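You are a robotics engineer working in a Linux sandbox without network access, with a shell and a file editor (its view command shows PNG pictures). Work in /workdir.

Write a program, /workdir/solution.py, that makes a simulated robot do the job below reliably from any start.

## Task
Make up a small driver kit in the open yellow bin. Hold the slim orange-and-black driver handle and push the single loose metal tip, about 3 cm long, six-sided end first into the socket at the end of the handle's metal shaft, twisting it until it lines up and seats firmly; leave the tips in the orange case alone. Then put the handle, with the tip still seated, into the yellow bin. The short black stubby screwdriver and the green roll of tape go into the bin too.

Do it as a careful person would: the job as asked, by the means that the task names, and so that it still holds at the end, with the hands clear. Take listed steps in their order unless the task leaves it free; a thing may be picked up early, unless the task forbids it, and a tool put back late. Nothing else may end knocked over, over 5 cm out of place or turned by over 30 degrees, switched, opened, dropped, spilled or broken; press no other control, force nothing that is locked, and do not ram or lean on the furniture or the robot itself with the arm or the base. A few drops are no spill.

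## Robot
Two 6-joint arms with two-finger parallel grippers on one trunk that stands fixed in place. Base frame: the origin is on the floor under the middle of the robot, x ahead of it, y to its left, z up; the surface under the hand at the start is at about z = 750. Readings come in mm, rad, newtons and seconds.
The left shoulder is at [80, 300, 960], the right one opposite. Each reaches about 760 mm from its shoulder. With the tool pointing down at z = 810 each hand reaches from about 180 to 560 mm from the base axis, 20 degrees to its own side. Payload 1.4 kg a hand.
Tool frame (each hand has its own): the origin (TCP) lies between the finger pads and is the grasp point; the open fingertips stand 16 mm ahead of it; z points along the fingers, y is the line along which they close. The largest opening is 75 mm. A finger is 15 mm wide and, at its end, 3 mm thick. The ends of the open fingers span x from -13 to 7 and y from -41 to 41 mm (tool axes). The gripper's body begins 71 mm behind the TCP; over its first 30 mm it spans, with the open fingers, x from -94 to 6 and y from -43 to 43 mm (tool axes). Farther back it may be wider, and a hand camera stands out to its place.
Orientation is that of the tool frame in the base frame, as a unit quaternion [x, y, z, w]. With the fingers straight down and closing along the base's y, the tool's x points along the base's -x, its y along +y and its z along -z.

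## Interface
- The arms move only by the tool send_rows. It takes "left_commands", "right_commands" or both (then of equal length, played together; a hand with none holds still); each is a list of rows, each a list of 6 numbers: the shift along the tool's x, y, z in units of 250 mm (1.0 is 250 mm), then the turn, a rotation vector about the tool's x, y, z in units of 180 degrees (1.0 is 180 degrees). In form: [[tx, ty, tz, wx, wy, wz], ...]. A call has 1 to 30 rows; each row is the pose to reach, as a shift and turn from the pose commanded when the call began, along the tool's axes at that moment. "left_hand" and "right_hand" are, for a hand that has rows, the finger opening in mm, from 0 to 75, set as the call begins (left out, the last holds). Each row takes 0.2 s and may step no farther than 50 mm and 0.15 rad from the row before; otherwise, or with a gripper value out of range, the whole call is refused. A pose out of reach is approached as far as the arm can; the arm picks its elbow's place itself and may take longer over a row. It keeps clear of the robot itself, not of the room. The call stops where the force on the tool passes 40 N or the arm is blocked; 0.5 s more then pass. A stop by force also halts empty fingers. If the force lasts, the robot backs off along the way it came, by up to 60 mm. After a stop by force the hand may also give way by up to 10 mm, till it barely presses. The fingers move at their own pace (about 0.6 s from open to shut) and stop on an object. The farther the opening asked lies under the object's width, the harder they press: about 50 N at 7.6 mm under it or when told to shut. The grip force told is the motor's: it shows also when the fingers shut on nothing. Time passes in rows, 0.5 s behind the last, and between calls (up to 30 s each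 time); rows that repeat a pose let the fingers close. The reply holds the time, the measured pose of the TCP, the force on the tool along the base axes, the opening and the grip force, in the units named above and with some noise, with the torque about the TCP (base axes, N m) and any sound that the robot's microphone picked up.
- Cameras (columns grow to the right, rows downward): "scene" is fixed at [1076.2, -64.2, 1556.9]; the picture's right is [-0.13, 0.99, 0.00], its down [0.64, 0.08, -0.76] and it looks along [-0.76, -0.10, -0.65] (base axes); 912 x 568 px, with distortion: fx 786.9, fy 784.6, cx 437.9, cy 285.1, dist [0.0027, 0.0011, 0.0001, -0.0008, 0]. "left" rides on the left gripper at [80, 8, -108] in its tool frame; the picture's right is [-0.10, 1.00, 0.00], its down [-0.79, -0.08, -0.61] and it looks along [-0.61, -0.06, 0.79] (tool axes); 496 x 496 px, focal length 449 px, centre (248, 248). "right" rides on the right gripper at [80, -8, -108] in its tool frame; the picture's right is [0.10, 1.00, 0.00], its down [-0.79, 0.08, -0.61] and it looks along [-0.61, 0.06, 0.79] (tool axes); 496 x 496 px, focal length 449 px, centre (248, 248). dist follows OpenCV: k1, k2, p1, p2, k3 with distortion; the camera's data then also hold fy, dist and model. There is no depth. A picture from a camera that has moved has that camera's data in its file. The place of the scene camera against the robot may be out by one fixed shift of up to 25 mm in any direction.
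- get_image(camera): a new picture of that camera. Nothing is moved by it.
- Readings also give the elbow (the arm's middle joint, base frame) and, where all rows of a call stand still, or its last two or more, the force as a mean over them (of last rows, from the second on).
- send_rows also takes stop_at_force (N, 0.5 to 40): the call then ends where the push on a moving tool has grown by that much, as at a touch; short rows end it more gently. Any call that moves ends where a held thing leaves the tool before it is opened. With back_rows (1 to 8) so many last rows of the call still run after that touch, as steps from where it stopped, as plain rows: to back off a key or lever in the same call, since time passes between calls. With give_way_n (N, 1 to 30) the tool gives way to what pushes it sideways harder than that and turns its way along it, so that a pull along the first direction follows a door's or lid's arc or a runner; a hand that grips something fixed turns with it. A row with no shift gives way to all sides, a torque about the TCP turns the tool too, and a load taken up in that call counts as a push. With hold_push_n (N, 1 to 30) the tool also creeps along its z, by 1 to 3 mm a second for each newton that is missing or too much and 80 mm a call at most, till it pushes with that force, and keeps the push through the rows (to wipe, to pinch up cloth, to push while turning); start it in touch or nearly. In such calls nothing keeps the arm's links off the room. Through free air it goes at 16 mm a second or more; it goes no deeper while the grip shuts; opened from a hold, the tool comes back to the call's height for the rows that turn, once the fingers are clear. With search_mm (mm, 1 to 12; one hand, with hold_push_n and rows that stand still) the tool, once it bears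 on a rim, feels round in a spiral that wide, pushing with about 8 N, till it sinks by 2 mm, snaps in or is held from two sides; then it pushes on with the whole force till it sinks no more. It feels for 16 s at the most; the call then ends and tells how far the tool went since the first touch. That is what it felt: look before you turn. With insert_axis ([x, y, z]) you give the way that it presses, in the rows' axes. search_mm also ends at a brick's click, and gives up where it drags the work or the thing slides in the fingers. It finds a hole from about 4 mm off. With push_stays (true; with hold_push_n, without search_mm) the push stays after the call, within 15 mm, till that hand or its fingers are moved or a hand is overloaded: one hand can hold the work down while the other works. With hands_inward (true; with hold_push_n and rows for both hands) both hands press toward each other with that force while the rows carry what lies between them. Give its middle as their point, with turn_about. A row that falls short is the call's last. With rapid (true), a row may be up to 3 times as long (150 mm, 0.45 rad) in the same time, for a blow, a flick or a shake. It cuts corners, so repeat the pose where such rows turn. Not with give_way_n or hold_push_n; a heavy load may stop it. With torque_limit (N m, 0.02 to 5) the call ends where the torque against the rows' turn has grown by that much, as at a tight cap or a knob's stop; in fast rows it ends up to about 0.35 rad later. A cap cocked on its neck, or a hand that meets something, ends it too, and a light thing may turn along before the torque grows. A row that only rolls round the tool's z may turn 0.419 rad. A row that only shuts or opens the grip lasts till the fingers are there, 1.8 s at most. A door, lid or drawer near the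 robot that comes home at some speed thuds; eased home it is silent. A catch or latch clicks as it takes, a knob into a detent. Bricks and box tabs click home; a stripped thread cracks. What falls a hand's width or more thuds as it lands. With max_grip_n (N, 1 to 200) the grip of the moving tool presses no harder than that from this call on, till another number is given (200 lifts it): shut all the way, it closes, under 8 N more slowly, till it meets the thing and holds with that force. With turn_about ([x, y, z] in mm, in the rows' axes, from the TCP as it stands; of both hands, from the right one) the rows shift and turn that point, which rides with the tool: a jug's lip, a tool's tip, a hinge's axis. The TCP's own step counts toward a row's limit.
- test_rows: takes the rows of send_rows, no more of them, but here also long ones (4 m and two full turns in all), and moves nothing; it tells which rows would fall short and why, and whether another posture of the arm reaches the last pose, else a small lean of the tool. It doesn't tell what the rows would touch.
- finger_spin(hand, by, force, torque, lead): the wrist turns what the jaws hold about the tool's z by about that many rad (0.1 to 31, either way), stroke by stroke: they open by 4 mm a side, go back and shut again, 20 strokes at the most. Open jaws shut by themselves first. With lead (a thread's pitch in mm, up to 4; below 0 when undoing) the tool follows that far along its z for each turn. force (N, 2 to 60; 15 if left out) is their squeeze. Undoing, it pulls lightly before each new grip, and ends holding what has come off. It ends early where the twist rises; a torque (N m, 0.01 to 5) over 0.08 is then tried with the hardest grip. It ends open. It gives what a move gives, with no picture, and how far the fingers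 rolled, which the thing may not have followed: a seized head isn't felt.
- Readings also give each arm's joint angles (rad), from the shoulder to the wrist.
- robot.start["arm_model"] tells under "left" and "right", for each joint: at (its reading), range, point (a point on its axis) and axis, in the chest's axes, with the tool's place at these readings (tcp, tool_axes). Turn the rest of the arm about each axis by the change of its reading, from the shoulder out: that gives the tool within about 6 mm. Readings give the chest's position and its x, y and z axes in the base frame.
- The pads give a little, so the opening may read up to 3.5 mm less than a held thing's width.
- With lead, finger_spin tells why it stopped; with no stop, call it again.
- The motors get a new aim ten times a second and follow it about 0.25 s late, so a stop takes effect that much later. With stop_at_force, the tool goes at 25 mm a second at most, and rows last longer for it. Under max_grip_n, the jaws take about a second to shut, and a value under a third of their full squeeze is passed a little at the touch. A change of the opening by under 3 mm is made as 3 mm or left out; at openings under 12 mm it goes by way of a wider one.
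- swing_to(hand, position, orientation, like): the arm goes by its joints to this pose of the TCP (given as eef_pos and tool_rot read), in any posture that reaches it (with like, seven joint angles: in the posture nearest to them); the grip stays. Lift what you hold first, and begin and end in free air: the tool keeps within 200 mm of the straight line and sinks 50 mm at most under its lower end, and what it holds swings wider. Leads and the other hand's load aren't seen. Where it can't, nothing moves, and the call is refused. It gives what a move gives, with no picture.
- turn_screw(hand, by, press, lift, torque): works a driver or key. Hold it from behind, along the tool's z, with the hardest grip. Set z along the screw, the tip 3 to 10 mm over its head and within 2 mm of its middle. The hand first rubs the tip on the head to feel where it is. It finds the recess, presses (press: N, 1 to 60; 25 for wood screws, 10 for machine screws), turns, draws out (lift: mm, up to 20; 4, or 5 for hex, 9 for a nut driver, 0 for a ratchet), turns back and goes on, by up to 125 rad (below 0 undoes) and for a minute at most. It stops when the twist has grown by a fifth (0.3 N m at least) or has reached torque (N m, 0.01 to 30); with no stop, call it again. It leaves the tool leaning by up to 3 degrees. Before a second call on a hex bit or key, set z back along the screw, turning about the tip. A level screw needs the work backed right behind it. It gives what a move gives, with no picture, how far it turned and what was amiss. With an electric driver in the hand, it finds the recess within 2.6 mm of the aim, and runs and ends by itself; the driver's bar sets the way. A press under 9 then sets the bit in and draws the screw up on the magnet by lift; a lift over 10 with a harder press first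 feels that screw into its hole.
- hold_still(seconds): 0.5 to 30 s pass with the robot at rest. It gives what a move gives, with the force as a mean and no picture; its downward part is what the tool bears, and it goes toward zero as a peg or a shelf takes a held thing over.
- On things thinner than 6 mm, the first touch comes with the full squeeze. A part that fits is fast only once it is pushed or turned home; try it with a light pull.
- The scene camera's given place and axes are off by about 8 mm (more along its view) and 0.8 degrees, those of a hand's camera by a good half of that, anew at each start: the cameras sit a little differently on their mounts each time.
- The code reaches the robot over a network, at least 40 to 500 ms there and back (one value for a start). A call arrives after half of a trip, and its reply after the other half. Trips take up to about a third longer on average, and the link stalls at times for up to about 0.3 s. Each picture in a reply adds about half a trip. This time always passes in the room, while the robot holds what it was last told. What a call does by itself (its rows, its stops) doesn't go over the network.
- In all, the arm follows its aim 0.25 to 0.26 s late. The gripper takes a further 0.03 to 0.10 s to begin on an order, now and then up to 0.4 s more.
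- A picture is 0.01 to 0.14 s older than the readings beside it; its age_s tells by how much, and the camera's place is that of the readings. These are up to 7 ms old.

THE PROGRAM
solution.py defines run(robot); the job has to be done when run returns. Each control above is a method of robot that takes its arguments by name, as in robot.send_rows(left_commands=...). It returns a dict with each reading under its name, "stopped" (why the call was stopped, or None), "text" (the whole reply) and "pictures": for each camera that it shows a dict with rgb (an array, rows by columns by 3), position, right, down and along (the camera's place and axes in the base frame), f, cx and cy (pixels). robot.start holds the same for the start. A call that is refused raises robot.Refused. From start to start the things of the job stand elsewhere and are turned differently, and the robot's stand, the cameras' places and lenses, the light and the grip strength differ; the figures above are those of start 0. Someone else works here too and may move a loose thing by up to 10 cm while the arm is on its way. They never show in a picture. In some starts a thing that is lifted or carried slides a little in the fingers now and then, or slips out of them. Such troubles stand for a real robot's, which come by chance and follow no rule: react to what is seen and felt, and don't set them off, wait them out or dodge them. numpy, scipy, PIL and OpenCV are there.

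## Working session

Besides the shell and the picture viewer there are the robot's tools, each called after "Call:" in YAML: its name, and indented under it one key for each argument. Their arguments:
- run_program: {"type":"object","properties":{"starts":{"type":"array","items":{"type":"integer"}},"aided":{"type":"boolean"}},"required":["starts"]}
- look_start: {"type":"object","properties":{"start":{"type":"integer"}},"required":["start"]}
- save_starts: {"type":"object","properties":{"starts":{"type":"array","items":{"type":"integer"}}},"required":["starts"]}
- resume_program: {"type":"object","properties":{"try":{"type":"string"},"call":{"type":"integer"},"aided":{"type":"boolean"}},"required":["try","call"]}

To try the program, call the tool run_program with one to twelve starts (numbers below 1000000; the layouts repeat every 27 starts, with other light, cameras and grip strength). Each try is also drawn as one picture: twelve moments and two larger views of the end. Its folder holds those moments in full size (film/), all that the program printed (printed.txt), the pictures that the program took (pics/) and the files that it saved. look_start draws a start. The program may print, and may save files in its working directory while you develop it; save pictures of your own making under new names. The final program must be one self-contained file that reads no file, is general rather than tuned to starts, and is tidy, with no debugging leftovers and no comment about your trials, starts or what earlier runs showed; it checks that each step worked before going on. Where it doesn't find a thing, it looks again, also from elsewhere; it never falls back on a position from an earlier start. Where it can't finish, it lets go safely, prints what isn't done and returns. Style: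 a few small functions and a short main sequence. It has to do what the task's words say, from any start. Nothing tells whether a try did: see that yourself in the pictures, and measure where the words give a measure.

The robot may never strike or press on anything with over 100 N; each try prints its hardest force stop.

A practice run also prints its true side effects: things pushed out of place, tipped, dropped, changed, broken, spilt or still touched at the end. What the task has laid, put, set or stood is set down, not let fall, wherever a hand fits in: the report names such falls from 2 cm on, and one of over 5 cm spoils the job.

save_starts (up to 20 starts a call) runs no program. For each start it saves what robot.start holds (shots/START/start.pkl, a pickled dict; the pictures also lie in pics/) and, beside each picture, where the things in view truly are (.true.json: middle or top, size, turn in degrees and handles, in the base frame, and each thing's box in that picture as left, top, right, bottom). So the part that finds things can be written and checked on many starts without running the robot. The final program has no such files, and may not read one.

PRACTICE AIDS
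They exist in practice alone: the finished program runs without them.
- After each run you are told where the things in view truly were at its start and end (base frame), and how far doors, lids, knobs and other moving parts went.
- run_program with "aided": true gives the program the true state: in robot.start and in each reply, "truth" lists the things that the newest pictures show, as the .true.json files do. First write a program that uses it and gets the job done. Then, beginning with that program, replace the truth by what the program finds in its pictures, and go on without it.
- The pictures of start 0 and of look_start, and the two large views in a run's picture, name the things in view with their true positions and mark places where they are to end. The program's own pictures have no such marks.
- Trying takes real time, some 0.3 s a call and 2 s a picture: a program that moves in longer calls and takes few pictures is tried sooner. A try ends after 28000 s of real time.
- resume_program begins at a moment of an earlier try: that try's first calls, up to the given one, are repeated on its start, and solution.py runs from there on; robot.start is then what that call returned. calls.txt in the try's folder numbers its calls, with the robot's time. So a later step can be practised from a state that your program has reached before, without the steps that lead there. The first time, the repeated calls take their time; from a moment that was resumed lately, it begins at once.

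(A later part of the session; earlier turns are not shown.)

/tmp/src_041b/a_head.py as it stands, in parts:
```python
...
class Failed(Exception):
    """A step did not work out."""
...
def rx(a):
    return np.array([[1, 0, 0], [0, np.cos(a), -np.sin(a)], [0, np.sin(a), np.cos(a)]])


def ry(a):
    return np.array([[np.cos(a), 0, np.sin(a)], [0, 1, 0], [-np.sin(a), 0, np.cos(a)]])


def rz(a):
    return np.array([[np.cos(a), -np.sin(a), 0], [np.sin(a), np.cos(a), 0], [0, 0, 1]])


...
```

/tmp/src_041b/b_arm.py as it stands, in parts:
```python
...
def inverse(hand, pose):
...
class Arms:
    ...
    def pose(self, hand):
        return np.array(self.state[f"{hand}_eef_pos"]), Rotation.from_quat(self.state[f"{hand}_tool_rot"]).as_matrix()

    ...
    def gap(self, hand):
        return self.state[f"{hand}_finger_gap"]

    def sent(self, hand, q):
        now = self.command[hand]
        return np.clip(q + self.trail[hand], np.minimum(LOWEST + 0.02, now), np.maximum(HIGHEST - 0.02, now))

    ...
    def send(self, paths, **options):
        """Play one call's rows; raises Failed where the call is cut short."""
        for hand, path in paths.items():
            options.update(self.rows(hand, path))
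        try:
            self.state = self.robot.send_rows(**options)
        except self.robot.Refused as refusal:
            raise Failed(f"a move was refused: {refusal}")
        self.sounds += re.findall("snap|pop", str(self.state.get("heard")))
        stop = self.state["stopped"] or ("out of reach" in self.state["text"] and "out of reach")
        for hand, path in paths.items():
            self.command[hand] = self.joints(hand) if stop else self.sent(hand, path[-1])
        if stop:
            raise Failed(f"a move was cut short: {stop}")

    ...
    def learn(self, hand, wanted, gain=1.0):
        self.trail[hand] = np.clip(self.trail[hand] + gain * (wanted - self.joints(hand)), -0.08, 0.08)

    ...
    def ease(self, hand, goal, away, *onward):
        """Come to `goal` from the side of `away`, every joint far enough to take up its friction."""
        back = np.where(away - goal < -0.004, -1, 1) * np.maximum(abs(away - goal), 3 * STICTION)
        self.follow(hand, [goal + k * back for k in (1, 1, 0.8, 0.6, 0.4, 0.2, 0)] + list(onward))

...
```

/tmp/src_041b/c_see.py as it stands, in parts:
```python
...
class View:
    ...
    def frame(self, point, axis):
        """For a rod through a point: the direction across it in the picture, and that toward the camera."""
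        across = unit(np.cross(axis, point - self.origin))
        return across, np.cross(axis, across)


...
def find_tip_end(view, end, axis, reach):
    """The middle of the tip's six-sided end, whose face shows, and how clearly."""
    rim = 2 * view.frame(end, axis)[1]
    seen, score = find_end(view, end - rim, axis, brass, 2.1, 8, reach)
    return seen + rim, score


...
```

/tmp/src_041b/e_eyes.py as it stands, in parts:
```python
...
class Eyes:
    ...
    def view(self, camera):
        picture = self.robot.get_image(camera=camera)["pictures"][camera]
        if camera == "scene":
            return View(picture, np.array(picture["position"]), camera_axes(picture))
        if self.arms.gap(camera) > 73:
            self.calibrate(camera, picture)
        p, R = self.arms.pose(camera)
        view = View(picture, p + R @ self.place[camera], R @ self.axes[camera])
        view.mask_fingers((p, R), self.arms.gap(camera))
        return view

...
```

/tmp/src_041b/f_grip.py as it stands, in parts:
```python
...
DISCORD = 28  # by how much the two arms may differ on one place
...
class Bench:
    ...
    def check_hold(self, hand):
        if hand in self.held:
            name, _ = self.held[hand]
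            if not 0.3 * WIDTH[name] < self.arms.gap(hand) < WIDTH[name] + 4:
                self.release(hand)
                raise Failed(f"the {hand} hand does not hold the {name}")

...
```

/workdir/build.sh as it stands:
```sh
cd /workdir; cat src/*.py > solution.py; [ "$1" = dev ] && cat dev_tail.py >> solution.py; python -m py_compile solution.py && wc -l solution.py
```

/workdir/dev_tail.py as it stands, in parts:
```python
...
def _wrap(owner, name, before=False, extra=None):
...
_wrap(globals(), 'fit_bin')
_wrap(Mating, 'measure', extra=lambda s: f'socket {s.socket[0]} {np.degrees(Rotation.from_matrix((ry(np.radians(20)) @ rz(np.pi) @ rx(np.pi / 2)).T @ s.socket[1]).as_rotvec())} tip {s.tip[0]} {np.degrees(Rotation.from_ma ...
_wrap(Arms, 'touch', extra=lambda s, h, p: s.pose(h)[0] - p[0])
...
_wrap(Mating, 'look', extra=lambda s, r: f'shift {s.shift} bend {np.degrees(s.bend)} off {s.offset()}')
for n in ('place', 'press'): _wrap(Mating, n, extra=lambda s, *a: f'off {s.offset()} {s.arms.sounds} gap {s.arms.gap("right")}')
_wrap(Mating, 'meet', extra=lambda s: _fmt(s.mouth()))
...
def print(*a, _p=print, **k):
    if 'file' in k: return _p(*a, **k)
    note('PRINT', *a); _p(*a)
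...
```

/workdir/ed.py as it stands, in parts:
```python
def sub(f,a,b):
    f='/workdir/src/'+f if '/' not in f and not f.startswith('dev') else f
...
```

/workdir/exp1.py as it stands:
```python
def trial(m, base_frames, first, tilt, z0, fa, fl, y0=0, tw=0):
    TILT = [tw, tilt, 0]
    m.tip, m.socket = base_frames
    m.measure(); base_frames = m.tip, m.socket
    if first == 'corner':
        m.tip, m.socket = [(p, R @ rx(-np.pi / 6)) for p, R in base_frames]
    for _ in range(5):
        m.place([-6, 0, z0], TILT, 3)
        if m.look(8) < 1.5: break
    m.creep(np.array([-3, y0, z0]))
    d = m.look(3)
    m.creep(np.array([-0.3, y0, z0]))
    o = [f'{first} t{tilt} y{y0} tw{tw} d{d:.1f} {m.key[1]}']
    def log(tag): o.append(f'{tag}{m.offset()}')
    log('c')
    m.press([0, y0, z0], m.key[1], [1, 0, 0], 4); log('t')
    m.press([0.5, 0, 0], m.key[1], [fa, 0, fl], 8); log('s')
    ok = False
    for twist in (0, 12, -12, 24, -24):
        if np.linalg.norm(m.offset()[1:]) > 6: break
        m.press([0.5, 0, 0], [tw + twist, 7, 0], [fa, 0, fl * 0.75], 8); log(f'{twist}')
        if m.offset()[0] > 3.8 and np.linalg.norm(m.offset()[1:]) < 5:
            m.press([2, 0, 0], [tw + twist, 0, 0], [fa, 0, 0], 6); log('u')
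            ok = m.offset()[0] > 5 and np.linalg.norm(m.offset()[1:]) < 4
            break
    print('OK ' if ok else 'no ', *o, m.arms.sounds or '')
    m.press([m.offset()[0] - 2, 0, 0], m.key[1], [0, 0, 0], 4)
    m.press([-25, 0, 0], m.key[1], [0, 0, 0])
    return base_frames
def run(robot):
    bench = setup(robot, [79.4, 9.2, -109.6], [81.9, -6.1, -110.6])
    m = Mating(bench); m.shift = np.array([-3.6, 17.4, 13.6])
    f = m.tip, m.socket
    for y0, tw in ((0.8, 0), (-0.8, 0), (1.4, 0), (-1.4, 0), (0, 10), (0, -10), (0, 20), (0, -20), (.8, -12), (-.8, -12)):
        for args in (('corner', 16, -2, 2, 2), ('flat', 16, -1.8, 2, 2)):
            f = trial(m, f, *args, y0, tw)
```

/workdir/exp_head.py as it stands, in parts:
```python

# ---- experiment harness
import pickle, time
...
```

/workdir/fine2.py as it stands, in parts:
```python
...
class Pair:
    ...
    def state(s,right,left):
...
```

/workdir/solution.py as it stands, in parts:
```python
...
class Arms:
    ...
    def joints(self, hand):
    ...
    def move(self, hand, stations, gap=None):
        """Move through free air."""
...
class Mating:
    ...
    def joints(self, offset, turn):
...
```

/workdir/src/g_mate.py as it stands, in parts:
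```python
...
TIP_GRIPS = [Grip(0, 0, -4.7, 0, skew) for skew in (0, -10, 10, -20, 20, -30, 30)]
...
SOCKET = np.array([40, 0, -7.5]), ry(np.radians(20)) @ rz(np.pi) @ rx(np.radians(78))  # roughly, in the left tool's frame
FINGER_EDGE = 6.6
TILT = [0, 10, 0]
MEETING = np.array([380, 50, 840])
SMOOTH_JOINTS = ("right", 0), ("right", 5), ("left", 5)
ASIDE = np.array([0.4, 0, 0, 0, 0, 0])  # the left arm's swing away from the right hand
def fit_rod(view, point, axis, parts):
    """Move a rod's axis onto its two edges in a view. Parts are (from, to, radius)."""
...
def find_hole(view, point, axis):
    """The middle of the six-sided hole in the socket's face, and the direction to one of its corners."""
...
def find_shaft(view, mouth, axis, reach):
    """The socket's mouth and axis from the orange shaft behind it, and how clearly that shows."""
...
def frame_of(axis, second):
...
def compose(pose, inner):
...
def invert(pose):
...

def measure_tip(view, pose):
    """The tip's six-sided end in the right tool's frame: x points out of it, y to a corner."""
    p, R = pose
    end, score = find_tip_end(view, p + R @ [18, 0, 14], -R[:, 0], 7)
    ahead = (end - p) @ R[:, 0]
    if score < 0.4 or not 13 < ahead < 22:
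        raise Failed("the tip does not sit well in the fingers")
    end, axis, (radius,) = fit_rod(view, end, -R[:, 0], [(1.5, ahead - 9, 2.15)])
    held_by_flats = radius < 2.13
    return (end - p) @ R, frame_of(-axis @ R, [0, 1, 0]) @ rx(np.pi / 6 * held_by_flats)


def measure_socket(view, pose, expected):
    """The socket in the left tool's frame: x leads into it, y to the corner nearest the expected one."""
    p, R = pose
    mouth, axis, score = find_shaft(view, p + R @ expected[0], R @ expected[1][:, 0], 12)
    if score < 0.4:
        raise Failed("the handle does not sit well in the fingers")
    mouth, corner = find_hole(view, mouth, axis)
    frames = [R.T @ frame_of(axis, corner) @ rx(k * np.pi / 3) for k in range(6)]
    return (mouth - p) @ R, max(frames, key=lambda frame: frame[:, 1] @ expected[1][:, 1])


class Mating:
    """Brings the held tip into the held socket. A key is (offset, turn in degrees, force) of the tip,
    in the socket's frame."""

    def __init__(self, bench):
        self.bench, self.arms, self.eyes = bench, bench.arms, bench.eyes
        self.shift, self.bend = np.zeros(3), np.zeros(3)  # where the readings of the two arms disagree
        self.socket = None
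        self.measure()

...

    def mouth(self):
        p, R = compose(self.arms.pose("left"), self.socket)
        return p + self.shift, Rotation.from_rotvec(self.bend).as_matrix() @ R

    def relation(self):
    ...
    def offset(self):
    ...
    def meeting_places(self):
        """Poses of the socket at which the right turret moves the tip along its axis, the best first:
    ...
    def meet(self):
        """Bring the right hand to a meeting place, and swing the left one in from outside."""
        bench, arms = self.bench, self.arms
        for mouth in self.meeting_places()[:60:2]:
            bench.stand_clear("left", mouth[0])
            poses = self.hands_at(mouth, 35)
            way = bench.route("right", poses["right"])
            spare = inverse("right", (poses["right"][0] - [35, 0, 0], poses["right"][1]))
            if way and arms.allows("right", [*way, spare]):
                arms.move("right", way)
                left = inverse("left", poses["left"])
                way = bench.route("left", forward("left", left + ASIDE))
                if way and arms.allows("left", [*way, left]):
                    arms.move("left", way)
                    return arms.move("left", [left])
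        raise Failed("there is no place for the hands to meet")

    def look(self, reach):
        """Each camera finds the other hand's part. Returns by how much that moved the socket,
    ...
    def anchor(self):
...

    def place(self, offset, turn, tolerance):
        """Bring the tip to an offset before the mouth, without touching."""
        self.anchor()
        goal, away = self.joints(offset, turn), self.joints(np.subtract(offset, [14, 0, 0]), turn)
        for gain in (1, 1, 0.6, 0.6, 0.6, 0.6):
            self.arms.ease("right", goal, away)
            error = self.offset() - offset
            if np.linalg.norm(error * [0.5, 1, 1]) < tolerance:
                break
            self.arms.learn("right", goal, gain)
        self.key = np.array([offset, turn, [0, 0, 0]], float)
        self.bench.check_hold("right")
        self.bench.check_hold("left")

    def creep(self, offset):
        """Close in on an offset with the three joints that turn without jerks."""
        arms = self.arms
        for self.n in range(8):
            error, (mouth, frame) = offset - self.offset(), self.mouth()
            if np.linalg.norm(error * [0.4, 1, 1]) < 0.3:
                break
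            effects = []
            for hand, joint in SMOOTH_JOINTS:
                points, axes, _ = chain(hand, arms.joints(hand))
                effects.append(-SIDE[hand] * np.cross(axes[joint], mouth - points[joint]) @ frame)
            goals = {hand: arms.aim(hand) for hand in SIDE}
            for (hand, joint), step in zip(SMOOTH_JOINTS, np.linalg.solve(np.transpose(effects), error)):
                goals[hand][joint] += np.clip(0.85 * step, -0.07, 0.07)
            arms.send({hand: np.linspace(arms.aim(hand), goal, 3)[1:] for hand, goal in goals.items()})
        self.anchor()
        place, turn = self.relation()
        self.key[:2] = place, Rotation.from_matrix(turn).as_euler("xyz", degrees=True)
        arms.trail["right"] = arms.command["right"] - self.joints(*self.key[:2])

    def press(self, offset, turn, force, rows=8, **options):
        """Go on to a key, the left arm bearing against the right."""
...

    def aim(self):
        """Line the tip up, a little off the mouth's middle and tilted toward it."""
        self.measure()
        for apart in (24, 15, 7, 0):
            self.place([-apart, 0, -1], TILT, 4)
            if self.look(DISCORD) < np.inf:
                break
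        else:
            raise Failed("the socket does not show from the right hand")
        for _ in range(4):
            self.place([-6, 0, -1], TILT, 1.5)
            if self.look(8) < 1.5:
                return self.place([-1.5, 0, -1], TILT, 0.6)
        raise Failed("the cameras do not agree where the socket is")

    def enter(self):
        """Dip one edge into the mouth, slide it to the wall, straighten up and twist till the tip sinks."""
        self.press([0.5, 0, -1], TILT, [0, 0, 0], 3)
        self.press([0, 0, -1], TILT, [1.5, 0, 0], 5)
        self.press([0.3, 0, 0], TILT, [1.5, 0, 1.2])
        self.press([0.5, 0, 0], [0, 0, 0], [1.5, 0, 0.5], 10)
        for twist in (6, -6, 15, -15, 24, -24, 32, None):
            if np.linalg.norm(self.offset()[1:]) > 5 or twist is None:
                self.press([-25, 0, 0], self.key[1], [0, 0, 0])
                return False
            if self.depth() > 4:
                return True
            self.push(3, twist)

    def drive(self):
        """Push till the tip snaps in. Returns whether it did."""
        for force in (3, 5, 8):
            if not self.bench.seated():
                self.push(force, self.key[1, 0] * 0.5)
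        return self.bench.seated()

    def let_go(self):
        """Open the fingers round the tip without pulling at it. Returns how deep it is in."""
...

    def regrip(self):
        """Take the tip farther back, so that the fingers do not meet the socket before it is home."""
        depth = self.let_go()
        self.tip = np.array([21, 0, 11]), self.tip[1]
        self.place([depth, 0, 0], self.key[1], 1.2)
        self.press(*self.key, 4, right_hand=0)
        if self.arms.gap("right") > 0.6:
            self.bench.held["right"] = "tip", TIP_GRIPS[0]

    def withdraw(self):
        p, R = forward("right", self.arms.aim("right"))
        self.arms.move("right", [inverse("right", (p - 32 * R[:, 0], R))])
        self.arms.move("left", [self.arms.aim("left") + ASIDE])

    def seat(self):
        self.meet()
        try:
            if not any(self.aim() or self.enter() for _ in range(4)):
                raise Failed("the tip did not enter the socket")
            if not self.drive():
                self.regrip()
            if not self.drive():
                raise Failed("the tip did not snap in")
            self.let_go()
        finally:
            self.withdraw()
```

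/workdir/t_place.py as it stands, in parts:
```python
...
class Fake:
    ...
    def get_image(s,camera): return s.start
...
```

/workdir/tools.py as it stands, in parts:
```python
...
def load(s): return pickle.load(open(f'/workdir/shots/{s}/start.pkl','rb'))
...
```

```bash
cd /workdir && python - <<'EOF'
import cv2,glob,numpy as np
f=sorted(glob.glob('runs/048_start63/pics/*_right.png'),key=lambda s:int(s.split('/')[-1].split('_')[0]))
ims=[cv2.resize(cv2.imread(x)[60:260,130:330],None,fx=2.5,fy=2.5,interpolation=cv2.INTER_CUBIC) for x in (f[-4],f[-2],f[-1])]
cv2.imwrite('/tmp/a.png',np.hstack(ims))
EOF
```

```text
(no output)
```

View /tmp/a.png

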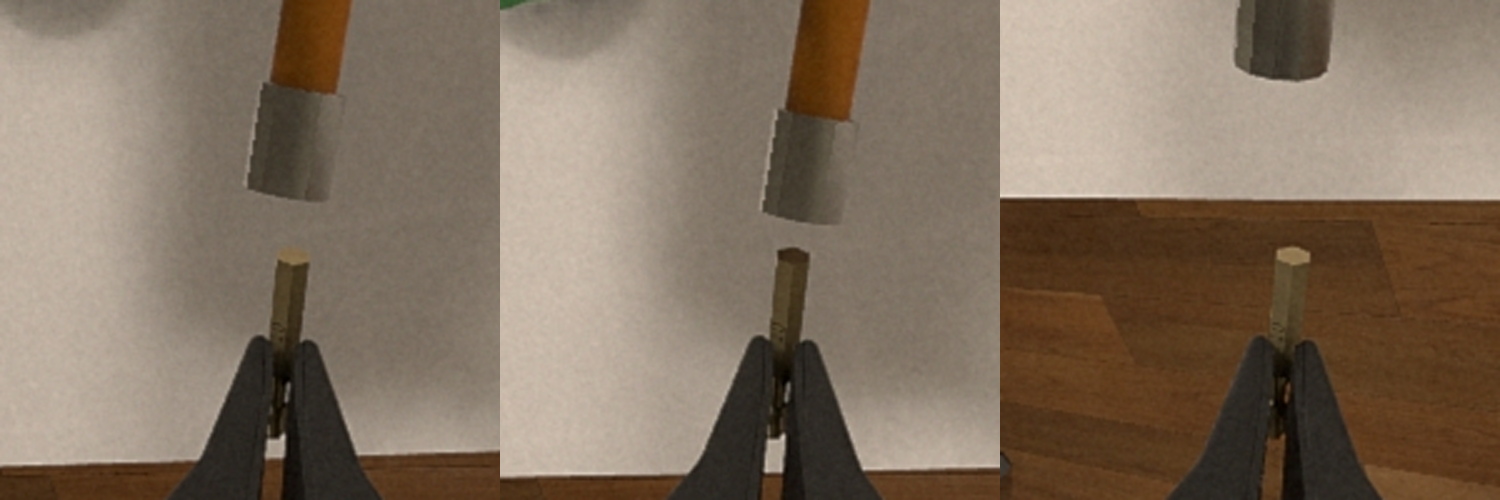

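```bash
cd /workdir && python - <<'EOF'
s=open('exp1.py').read()
s=s.replace("    return base_frames\n","    m.arms.move('left', [m.home])\n    return base_frames\n")
s=s.replace("    f = m.tip, m.socket\n","    f = m.tip, m.socket; m.home = m.arms.joints('left')\n")
s=s.replace("((0.8, 0), (-0.8, 0), (1.4, 0), (-1.4, 0), (0, 10), (0, -10), (0, 20), (0, -20), (.8, -12), (-.8, -12))","((0, -10), (0, 18), (0, -18), (1, 12), (-1, -12), (0, 28))")
open('exp1.py','w').write(s)
EOF
cat src/*.py exp_head.py exp1.py > solution.py
```

```text
(no output)
```

Call:
resume_program:
  try: "041_start63"
  call: 92

```text
start 63: the program crashed; ended at 302 s after 118 calls; force stops 0; side effects: bit is still touched; bit handle is still touched; picture: runs/049_start63/film.png
truly, at the start (base frame, mm): bit handle middle [470.0, 200.0, 759.0], turned -90.0 degrees; parts bin middle [507.0, -228.0, 816.0], turned 91.0 degrees; insulating tape middle [472.0, 128.0, 759.0], turned 85.0 degrees; stubby screwdriver middle [416.0, 439.0, 766.0], turned -131.0 degrees; tweezers leg middle [602.0, 353.0, 754.0], turned to -0.0 degrees (shut 0.0, open 6.0); tweezers middle [608.0, 356.0, 754.0], turned 90.0 degrees; steel parts dish middle [680.0, 400.0, 759.0], turned 86.0 degrees; T10 star bit middle [430.0, -15.0, 752.0], turned -90.0 degrees; soldering iron plug middle [665.0, -370.0, 807.0], turned 90.0 degrees; bench socket switch middle [665.0, -449.0, 789.0], turned to -14.0 degrees (shut -14.0, open 14.0)
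truly, at the end (base frame, mm): bit handle middle [453.0, 14.0, 829.0], turned -127.0 degrees; parts bin middle [507.0, -228.0, 816.0], turned 91.0 degrees; insulating tape middle [472.0, 128.0, 759.0], turned 85.0 degrees; stubby screwdriver middle [416.0, 439.0, 766.0], turned -131.0 degrees; T10 star bit middle [392.0, 66.0, 824.0], turned 69.0 degrees; laptop bottom shell middle [781.0, 83.0, 775.0], turned 90.0 degrees; laptop display middle [796.0, 69.0, 758.0], turned 90.0 degrees; tweezers middle [608.0, 356.0, 754.0], turned 90.0 degrees; disc drive eject button middle [729.0, -228.0, 765.0], slid to -0.0 (shut 0.0, open 2.0); soldering iron cord middle [781.0, -177.0, 778.0]; disc drive tray middle [783.0, -204.0, 764.0], slid to 0.0 (shut 0.0, open 95.0); disc drive middle [794.0, -207.0, 765.0], turned 97.0 degrees; palm rest middle [802.0, -211.0, 756.0], turned 90.0 degrees; display hinge rail middle [840.0, -115.0, 754.0], turned 177.0 degrees; soldering iron plug middle [665.0, -370.0, 807.0], turned 90.0 degrees
truly, parts that move: tweezers leg turns from 0 (shut) to 6 (open) degrees: -0 at the start, -0 to -0 on the way, -0 at the end; bench socket switch turns from -14 (shut) to 14 (open) degrees: -14 at the start, -14 to -14 on the way, -14 at the end; disc drive eject button slides from 0 (shut) to 2 (open) mm: -0 at the start, -0 to -0 on the way, -0 at the end; disc drive tray slides from 0 (shut) to 95 (open) mm: 0 at the start, 0 to 0 on the way, 0 at the end
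OK  corner t16 y0 tw-10 d0.9 [-7.  18.9  7.1] c[-0.2 -0.  -2.2] t[ 0.6  0.9 -1.7] s[ 2.8 -0.8  2.2] 0[ 5.5 -1.9  1.9] u[10.4 -1.6  1.5] 
OK  flat t16 y0 tw-10 d0.5 [-11.   14.3  -1.4] c[-0.1  0.4 -1.9] t[ 0.7  0.3 -1.6] s[3.  0.1 2.3] 0[ 3.9 -0.2  2.7] u[ 7.4 -0.6  1.3] 
OK  corner t16 y0 tw18 d0.2 [17.4 17.8 -0.6] c[-0.3 -0.  -2.1] t[ 0.7  0.5 -2. ] s[ 2.6 -0.4  1.4] 0[ 4.2 -1.8  1.3] u[ 8.6 -1.8  0.6] 
OK  flat t16 y0 tw18 d0.6 [18.9 18.4  2.4] c[-0.  -0.  -2.1] t[ 0.4  0.4 -2.4] s[ 3.6 -0.3  2. ] 0[ 4.9 -1.8  2.3] u[ 9.4 -2.6  1.3] 
Traceback (most recent call last):
  File "solution.py", line 1464, in run
    f = trial(m, f, *args, y0, tw)
  File "solution.py", line 1435, in trial
    m.place([-6, 0, z0], TILT, 3)
    ~~~~~~~^^^^^^^^^^^^^^^^^^^^^^
  File "solution.py", line 1217, in place
    self.arms.ease("right", goal, away)
    ~~~~~~~~~~~~~~^^^^^^^^^^^^^^^^^^^^^
  File "solution.py", line 230, in ease
    self.follow(hand, [goal + k * back for k in (1, 1, 0.8, 0.6, 0.4, 0.2, 0)] + list(onward))
    ~~~~~~~~~~~^^^^^^^^^^^^^^^^^^^^^^^^^^^^^^^^^^^^^^^^^^^^^^^^^^^^^^^^^^^^^^^^^^^^^^^^^^^^^^^
  File "solution.py", line 217, in follow
    self.send({hand: path[start:start + 20]}, **options)
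    ~~~~~~~~~^^^^^^^^^^^^^^^^^^^^^^^^^^^^^^^^^^^^^^^^^^^
  File "solution.py", line 203, in send
    raise Failed(f"a move was cut short: {stop}")
<run_path>.Failed: a move was cut short: out of reach
```

```bash
cd /workdir && cat > /tmp/e.py <<'EOF'
from ed import sub
s=open('src/g_mate.py').read()
def cut(a,b,new):
    global s
    i=s.index(a); j=s.index(b,i) if b else len(s); s=s[:i]+new+s[j:]
s=s.replace('TILT = [0, 10, 0]\n','TILT, DIP = [0, 16, 0], -2  # turned so and this far off the middle, the tip leads with an edge into the hole\n')
cut('def measure_tip(','class Mating','''def measure_tip(view, pose):
    """The tip's six-sided end in the right tool's frame, with x pointing out of it; and how far its corners
    are turned from that frame's y."""
    p, R = pose
    end, score = find_tip_end(view, p + R @ [18, 0, 14], -R[:, 0], 7)
    ahead = (end - p) @ R[:, 0]
    if score < 0.4 or not 13 < ahead < 22:
        raise Failed("the tip does not sit well in the fingers")
    end, axis, (radius,) = fit_rod(view, end, -R[:, 0], [(1.5, ahead - 9, 2.15)])
    return ((end - p) @ R, frame_of(-axis @ R, [0, 1, 0])), np.pi / 6 * (radius < 2.13)


def measure_socket(view, pose, twist):
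    """The socket in the left tool's frame, with x leading into it and its corners `twist` from y."""
    p, R = pose
    mouth, axis, score = find_shaft(view, p + R @ SOCKET[0], R @ SOCKET[1][:, 0], 16)
    if score < 0.4:
        raise Failed("the handle does not sit well in the fingers")
    mouth, corner = find_hole(view, mouth, axis)
    frames = [R.T @ frame_of(axis, corner) @ rx(k * np.pi / 3 - twist) for k in range(6)]
    return (mouth - p) @ R, max(frames, key=lambda frame: frame[:, 1] @ SOCKET[1][:, 1])


''')
cut('        self.socket = None','    def mouth(self)','''        self.tip, twist = measure_tip(self.eyes.view("right"), self.arms.pose("right"))
        self.socket = measure_socket(self.eyes.view("left"), self.arms.pose("left"), twist)

''')
cut('    def place(self','    def creep(self','''    def place(self, offset, turn, tolerance=3):
        """Bring the tip to an offset before the mouth, without touching."""
        self.anchor()
        goal, away = self.joints(offset, turn), self.joints(np.subtract(offset, [14, 0, 0]), turn)
        for _ in range(4):
            self.arms.ease("right", goal, away)
            self.arms.learn("right", goal, 0.8)
            if np.linalg.norm((self.offset() - offset) * [0.5, 1, 1]) < tolerance:
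                break
        self.bench.check_hold("right")
        self.bench.check_hold("left")

''')
s=s.replace('for self.n in range(8):','for _ in range(8):')
cut('        place, turn = self.relation()','        arms.trail["right"]','''        offset, turn = self.relation()
        self.key = np.array([offset, Rotation.from_matrix(turn).as_euler("xyz", degrees=True), np.zeros(3)])
''')
cut('    def aim(self)','    def drive(self)','''    def aim(self):
        """Bring the tilted tip's leading edge to the middle of the hole."""
        for apart in (24, 15, 7, 0):
            self.place([-apart, 0, DIP], TILT)
            if self.look(DISCORD) < np.inf:
                break
        for _ in range(4):
            self.place([-6, 0, DIP], TILT)
            if self.look(8) < 1.5:
                self.creep([-3, 0, DIP])
                self.look(3)
                return self.creep([-0.3, 0, DIP])
        raise Failed("the cameras do not agree where the socket is")

    def enter(self):
        """Slide the edge to the hole's wall, twist till the tip sinks, and straighten up."""
        self.press([0, 0, DIP], self.key[1], [1, 0, 0], 4)
        self.press([0.5, 0, 0], self.key[1], [2, 0, 2])
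        for twist in (0, 12, -12, 24, -24):
            if np.linalg.norm(self.offset()[1:]) > 6:
                break
            self.press([0.5, 0, 0], [twist, 7, 0], [2, 0, 1.5])
            if self.depth() > 1.7:
                self.press([2, 0, 0], [twist, 0, 0], [2, 0, 0], 6)
                if self.depth() > 3 and np.linalg.norm(self.offset()[1:]) < 5:
                    return
        raise Failed("the tip did not enter the socket")

''')
cut('    def regrip(self)','    def withdraw','''    def regrip(self):
        """Take the tip farther back, so that the fingers do not meet the socket before it is home."""
        depth = self.let_go()
        self.tip = np.array([21, 0, 11]), self.tip[1]
        self.place([depth, 0, 0], self.key[1])
        self.creep([depth, 0, 0])
        self.press(*self.key, 4, right_hand=0)
        if self.arms.gap("right") > 0.6:
            self.bench.held["right"] = "tip", TIP_GRIPS[0]

''')
cut('            if not any(self.aim()','            if not self.drive','''            self.aim()
            self.enter()
''')
open('src/g_mate.py','w').write(s)
sub('b_arm.py','''        self.sounds += re.findall("snap|pop", str(self.state.get("heard")))
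''','''        self.listen(self.state)
''')
sub('b_arm.py','''    def sent(self, hand, q):''','''    def listen(self, reply):
        self.sounds += re.findall("snap|pop", str(reply.get("heard")))
        return reply

    def sent(self, hand, q):''')
sub('e_eyes.py','self.robot.get_image(camera=camera)["pictures"]','self.arms.listen(self.robot.get_image(camera=camera))["pictures"]')
s=open('dev_tail.py').read()
i=s.index("_wrap(Mating, 'measure'"); j=s.index("\n",i)
s=s[:i]+"_wrap(Mating, '__init__', extra=lambda s, b: f'socket {s.socket[0]} {np.degrees(Rotation.from_matrix((ry(np.radians(20)) @ rz(np.pi)).T @ s.socket[1]).as_rotvec())} tip {s.tip[0]} {np.degrees(Rotation.from_matrix(s.tip[1]).as_rotvec())}')"+s[j:]
s=s.replace("for n in ('place', 'press')","for n in ('place', 'creep', 'press')")
open('dev_tail.py','w').write(s)
EOF
PYTHONPATH=$PYTHONPATH:. python /tmp/e.py; sed -n '/^class Mating/,$p' src/g_mate.py | sed -n '75,200p'; python - <<'EOF'
import pickle
L=pickle.load(open('/workdir/runs/041_start63/log.pkl','rb'))
print(L[5][3].keys())
EOF
```

```text
                return reach
            seen, seen_back, _ = fit_rod(left, seen, back, [(1.5, self.tip[0][0] - 8.5, 2.15)])
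            across = left.frame(seen, seen_back)[0]
            self.shift = self.shift - ray * ((seen - end) @ across) / (ray @ across)
            self.bend = self.bend - np.cross(axis, rise) * (back @ across) / (rise @ across)
        return np.linalg.norm(self.shift - before)

    def anchor(self):
        self.target, self.rest = self.mouth(), self.arms.joints("left")
        self.arms.trail["left"] = self.arms.command["left"] - self.rest

    def joints(self, offset, turn):
        return inverse("right", compose(compose(self.target, (np.array(offset), Rotation.from_euler("xyz", turn, degrees=True).as_matrix())), invert(self.tip)))

    def place(self, offset, turn, tolerance=3):
        """Bring the tip to an offset before the mouth, without touching."""
        self.anchor()
        goal, away = self.joints(offset, turn), self.joints(np.subtract(offset, [14, 0, 0]), turn)
        for _ in range(4):
            self.arms.ease("right", goal, away)
            self.arms.learn("right", goal, 0.8)
            if np.linalg.norm((self.offset() - offset) * [0.5, 1, 1]) < tolerance:
                break
        self.bench.check_hold("right")
        self.bench.check_hold("left")

    def creep(self, offset):
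        """Close in on an offset with the three joints that turn without jerks."""
        arms = self.arms
        for _ in range(8):
            error, (mouth, frame) = offset - self.offset(), self.mouth()
            if np.linalg.norm(error * [0.4, 1, 1]) < 0.3:
                break
            effects = []
            for hand, joint in SMOOTH_JOINTS:
                points, axes, _ = chain(hand, arms.joints(hand))
                effects.append(-SIDE[hand] * np.cross(axes[joint], mouth - points[joint]) @ frame)
            goals = {hand: arms.aim(hand) for hand in SIDE}
            for (hand, joint), step in zip(SMOOTH_JOINTS, np.linalg.solve(np.transpose(effects), error)):
                goals[hand][joint] += np.clip(0.85 * step, -0.07, 0.07)
            arms.send({hand: np.linspace(arms.aim(hand), goal, 3)[1:] for hand, goal in goals.items()})
        self.anchor()
        offset, turn = self.relation()
        self.key = np.array([offset, Rotation.from_matrix(turn).as_euler("xyz", degrees=True), np.zeros(3)])
        arms.trail["right"] = arms.command["right"] - self.joints(*self.key[:2])

    def press(self, offset, turn, force, rows=8, **options):
        """Go on to a key, the left arm bearing against the right."""
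        keys = np.linspace(self.key, [offset, turn, force], rows + 1)[1:]
        paths, self.key = {"left": [], "right": []}, keys[-1]
        for offset, turn, force in keys:
            q, push = self.joints(offset, turn), self.target[1] @ force
            paths["right"].append(q + lean("right", q, self.target[0], push))
            paths["left"].append(self.rest + lean("left", self.rest, self.target[0], -push))
        self.arms.send(paths, **options)

    def depth(self):
        return self.offset()[0] - 0.6 - 0.7 * self.key[2, 0]

    def push(self, force, twist):
        """Push straight in, first letting both arms take up what they are off the line."""
        at = [self.offset()[0], 0, 0]
        self.arms.learn("right", self.joints(at, self.key[1]), 0.5)
        self.arms.learn("left", self.rest, 0.5)
        self.press(at, [twist, 0, 0], [force, 0, 0])

    def aim(self):
        """Bring the tilted tip's leading edge to the middle of the hole."""
        for apart in (24, 15, 7, 0):
            self.place([-apart, 0, DIP], TILT)
            if self.look(DISCORD) < np.inf:
                break
        for _ in range(4):
            self.place([-6, 0, DIP], TILT)
            if self.look(8) < 1.5:
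                self.creep([-3, 0, DIP])
                self.look(3)
                return self.creep([-0.3, 0, DIP])
        raise Failed("the cameras do not agree where the socket is")

    def enter(self):
        """Slide the edge to the hole's wall, twist till the tip sinks, and straighten up."""
        self.press([0, 0, DIP], self.key[1], [1, 0, 0], 4)
        self.press([0.5, 0, 0], self.key[1], [2, 0, 2])
        for twist in (0, 12, -12, 24, -24):
            if np.linalg.norm(self.offset()[1:]) > 6:
                break
            self.press([0.5, 0, 0], [twist, 7, 0], [2, 0, 1.5])
            if self.depth() > 1.7:
                self.press([2, 0, 0], [twist, 0, 0], [2, 0, 0], 6)
                if self.depth() > 3 and np.linalg.norm(self.offset()[1:]) < 5:
                    return
        raise Failed("the tip did not enter the socket")

    def drive(self):
        """Push till the tip snaps in. Returns whether it did."""
        for force in (3, 5, 8):
            if not self.bench.seated():
                self.push(force, self.key[1, 0] * 0.5)
        return self.bench.seated()

    def let_go(self):
        """Open the fingers round the tip without pulling at it. Returns how deep it is in."""
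        depth = min(self.depth(), self.tip[0][0] - FINGER_EDGE)
        self.press([depth + 1.3, 0, 0], self.key[1], [1, 0, 0])
        del self.bench.held["right"]
        self.press(*self.key, 3, right_hand=28)
        self.press([depth - 4, 0, 0], self.key[1], [0, 0, 0], 5)
        return depth

    def regrip(self):
        """Take the tip farther back, so that the fingers do not meet the socket before it is home."""
        depth = self.let_go()
        self.tip = np.array([21, 0, 11]), self.tip[1]
        self.place([depth, 0, 0], self.key[1])
        self.creep([depth, 0, 0])
        self.press(*self.key, 4, right_hand=0)
        if self.arms.gap("right") > 0.6:
            self.bench.held["right"] = "tip", TIP_GRIPS[0]

    def withdraw(self):
        p, R = forward("right", self.arms.aim("right"))
        self.arms.move("right", [inverse("right", (p - 32 * R[:, 0], R))])
        self.arms.move("left", [self.arms.aim("left") + ASIDE])

    def seat(self):
dict_keys(['stopped', 't', 'left_eef_pos', 'left_tool_rot', 'left_contact_force', 'left_moment', 'left_finger_gap', 'left_finger_force', 'left_joint angles', 'left_elbow', 'right_eef_pos', 'right_tool_rot', 'right_contact_force', 'right_moment', 'right_finger_gap', 'right_finger_force', 'right_joint angles', 'right_elbow', "left joints allow a turn about the tool's z of", 'chest position', 'chest axes'])
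```

```bash
cd /workdir && cat > /tmp/e.py <<'EOF'
s=open('src/g_mate.py').read()
def cut(a,b,new):
    global s
    i=s.index(a); j=s.index(b,i) if b else len(s); s=s[:i]+new+s[j:]
cut('    def joints(self, offset, turn)','    def place','''    def joints(self, offset, turn):
        end = np.array(offset), Rotation.from_euler("xyz", turn, degrees=True).as_matrix()
        return inverse("right", compose(compose(self.target, end), invert(self.tip)))

''')
cut('    def place(self','    def creep(self','''    def place(self, apart):
        """Bring the tilted tip before the mouth, without touching."""
        self.anchor()
        goal, away = self.joints([-apart, 0, DIP], TILT), self.joints([-apart - 14, 0, DIP], TILT)
        for _ in range(4):
            self.arms.ease("right", goal, away)
            self.arms.learn("right", goal, 0.8)
            if np.linalg.norm((self.offset() - [-apart, 0, DIP]) * [0.5, 1, 1]) < 3:
                break
        self.bench.check_hold("right")
        self.bench.check_hold("left")

''')
s=s.replace('self.place([-apart, 0, DIP], TILT)','self.place(apart)').replace('self.place([-6, 0, DIP], TILT)','self.place(6)')
s=s.replace('''    def creep(self, offset):
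        """Close in on an offset with''','''    def creep(self, apart):
        """Close in on the mouth with''').replace('error, (mouth, frame) = offset - self.offset()','error, (mouth, frame) = [-apart, 0, DIP] - self.offset()')
s=s.replace('self.creep([-3, 0, DIP])','self.creep(3)').replace('self.creep([-0.3, 0, DIP])','self.creep(0.3)')
cut('        self.tip = np.array([21, 0, 11])','        self.press(*self.key, 4, right_hand=0)','''        self.tip = np.array([21.5, 0, 11]), self.tip[1]
        self.press([depth, 0, 0], self.key[1], [0, 0, 0], 4)
''')
cut('    def withdraw(self)','    def seat(self)','''    def withdraw(self):
        arms, (p, R) = self.arms, self.arms.pose("right")
        goals = {"left": self.rest, "right": inverse("right", (p - 32 * R[:, 0], R))}
        arms.send({hand: np.linspace(arms.aim(hand), goal, 9)[1:] for hand, goal in goals.items()})
        arms.move("left", [self.rest + ASIDE])

''')
s=s.replace('self.meeting_places()[:60:2]','self.meeting_places()[:30]')
open('src/g_mate.py','w').write(s)
EOF
PYTHONPATH=$PYTHONPATH:. python /tmp/e.py; sh build.sh dev; cat lg.sh
```

```text
1477 solution.py
# lg.sh RUN [pattern]
for f in /workdir/runs/$1*/out.txt; do echo "== $f"; grep -v '^  File\|^    \|^ *~\|^$' $f | sed 's/ x\[[^]]*\] y\[[^]]*\]//g; s/-> None//; s/  */ /g' | grep -E "${2:-.}" | cut -c1-${3:-170}; done
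```

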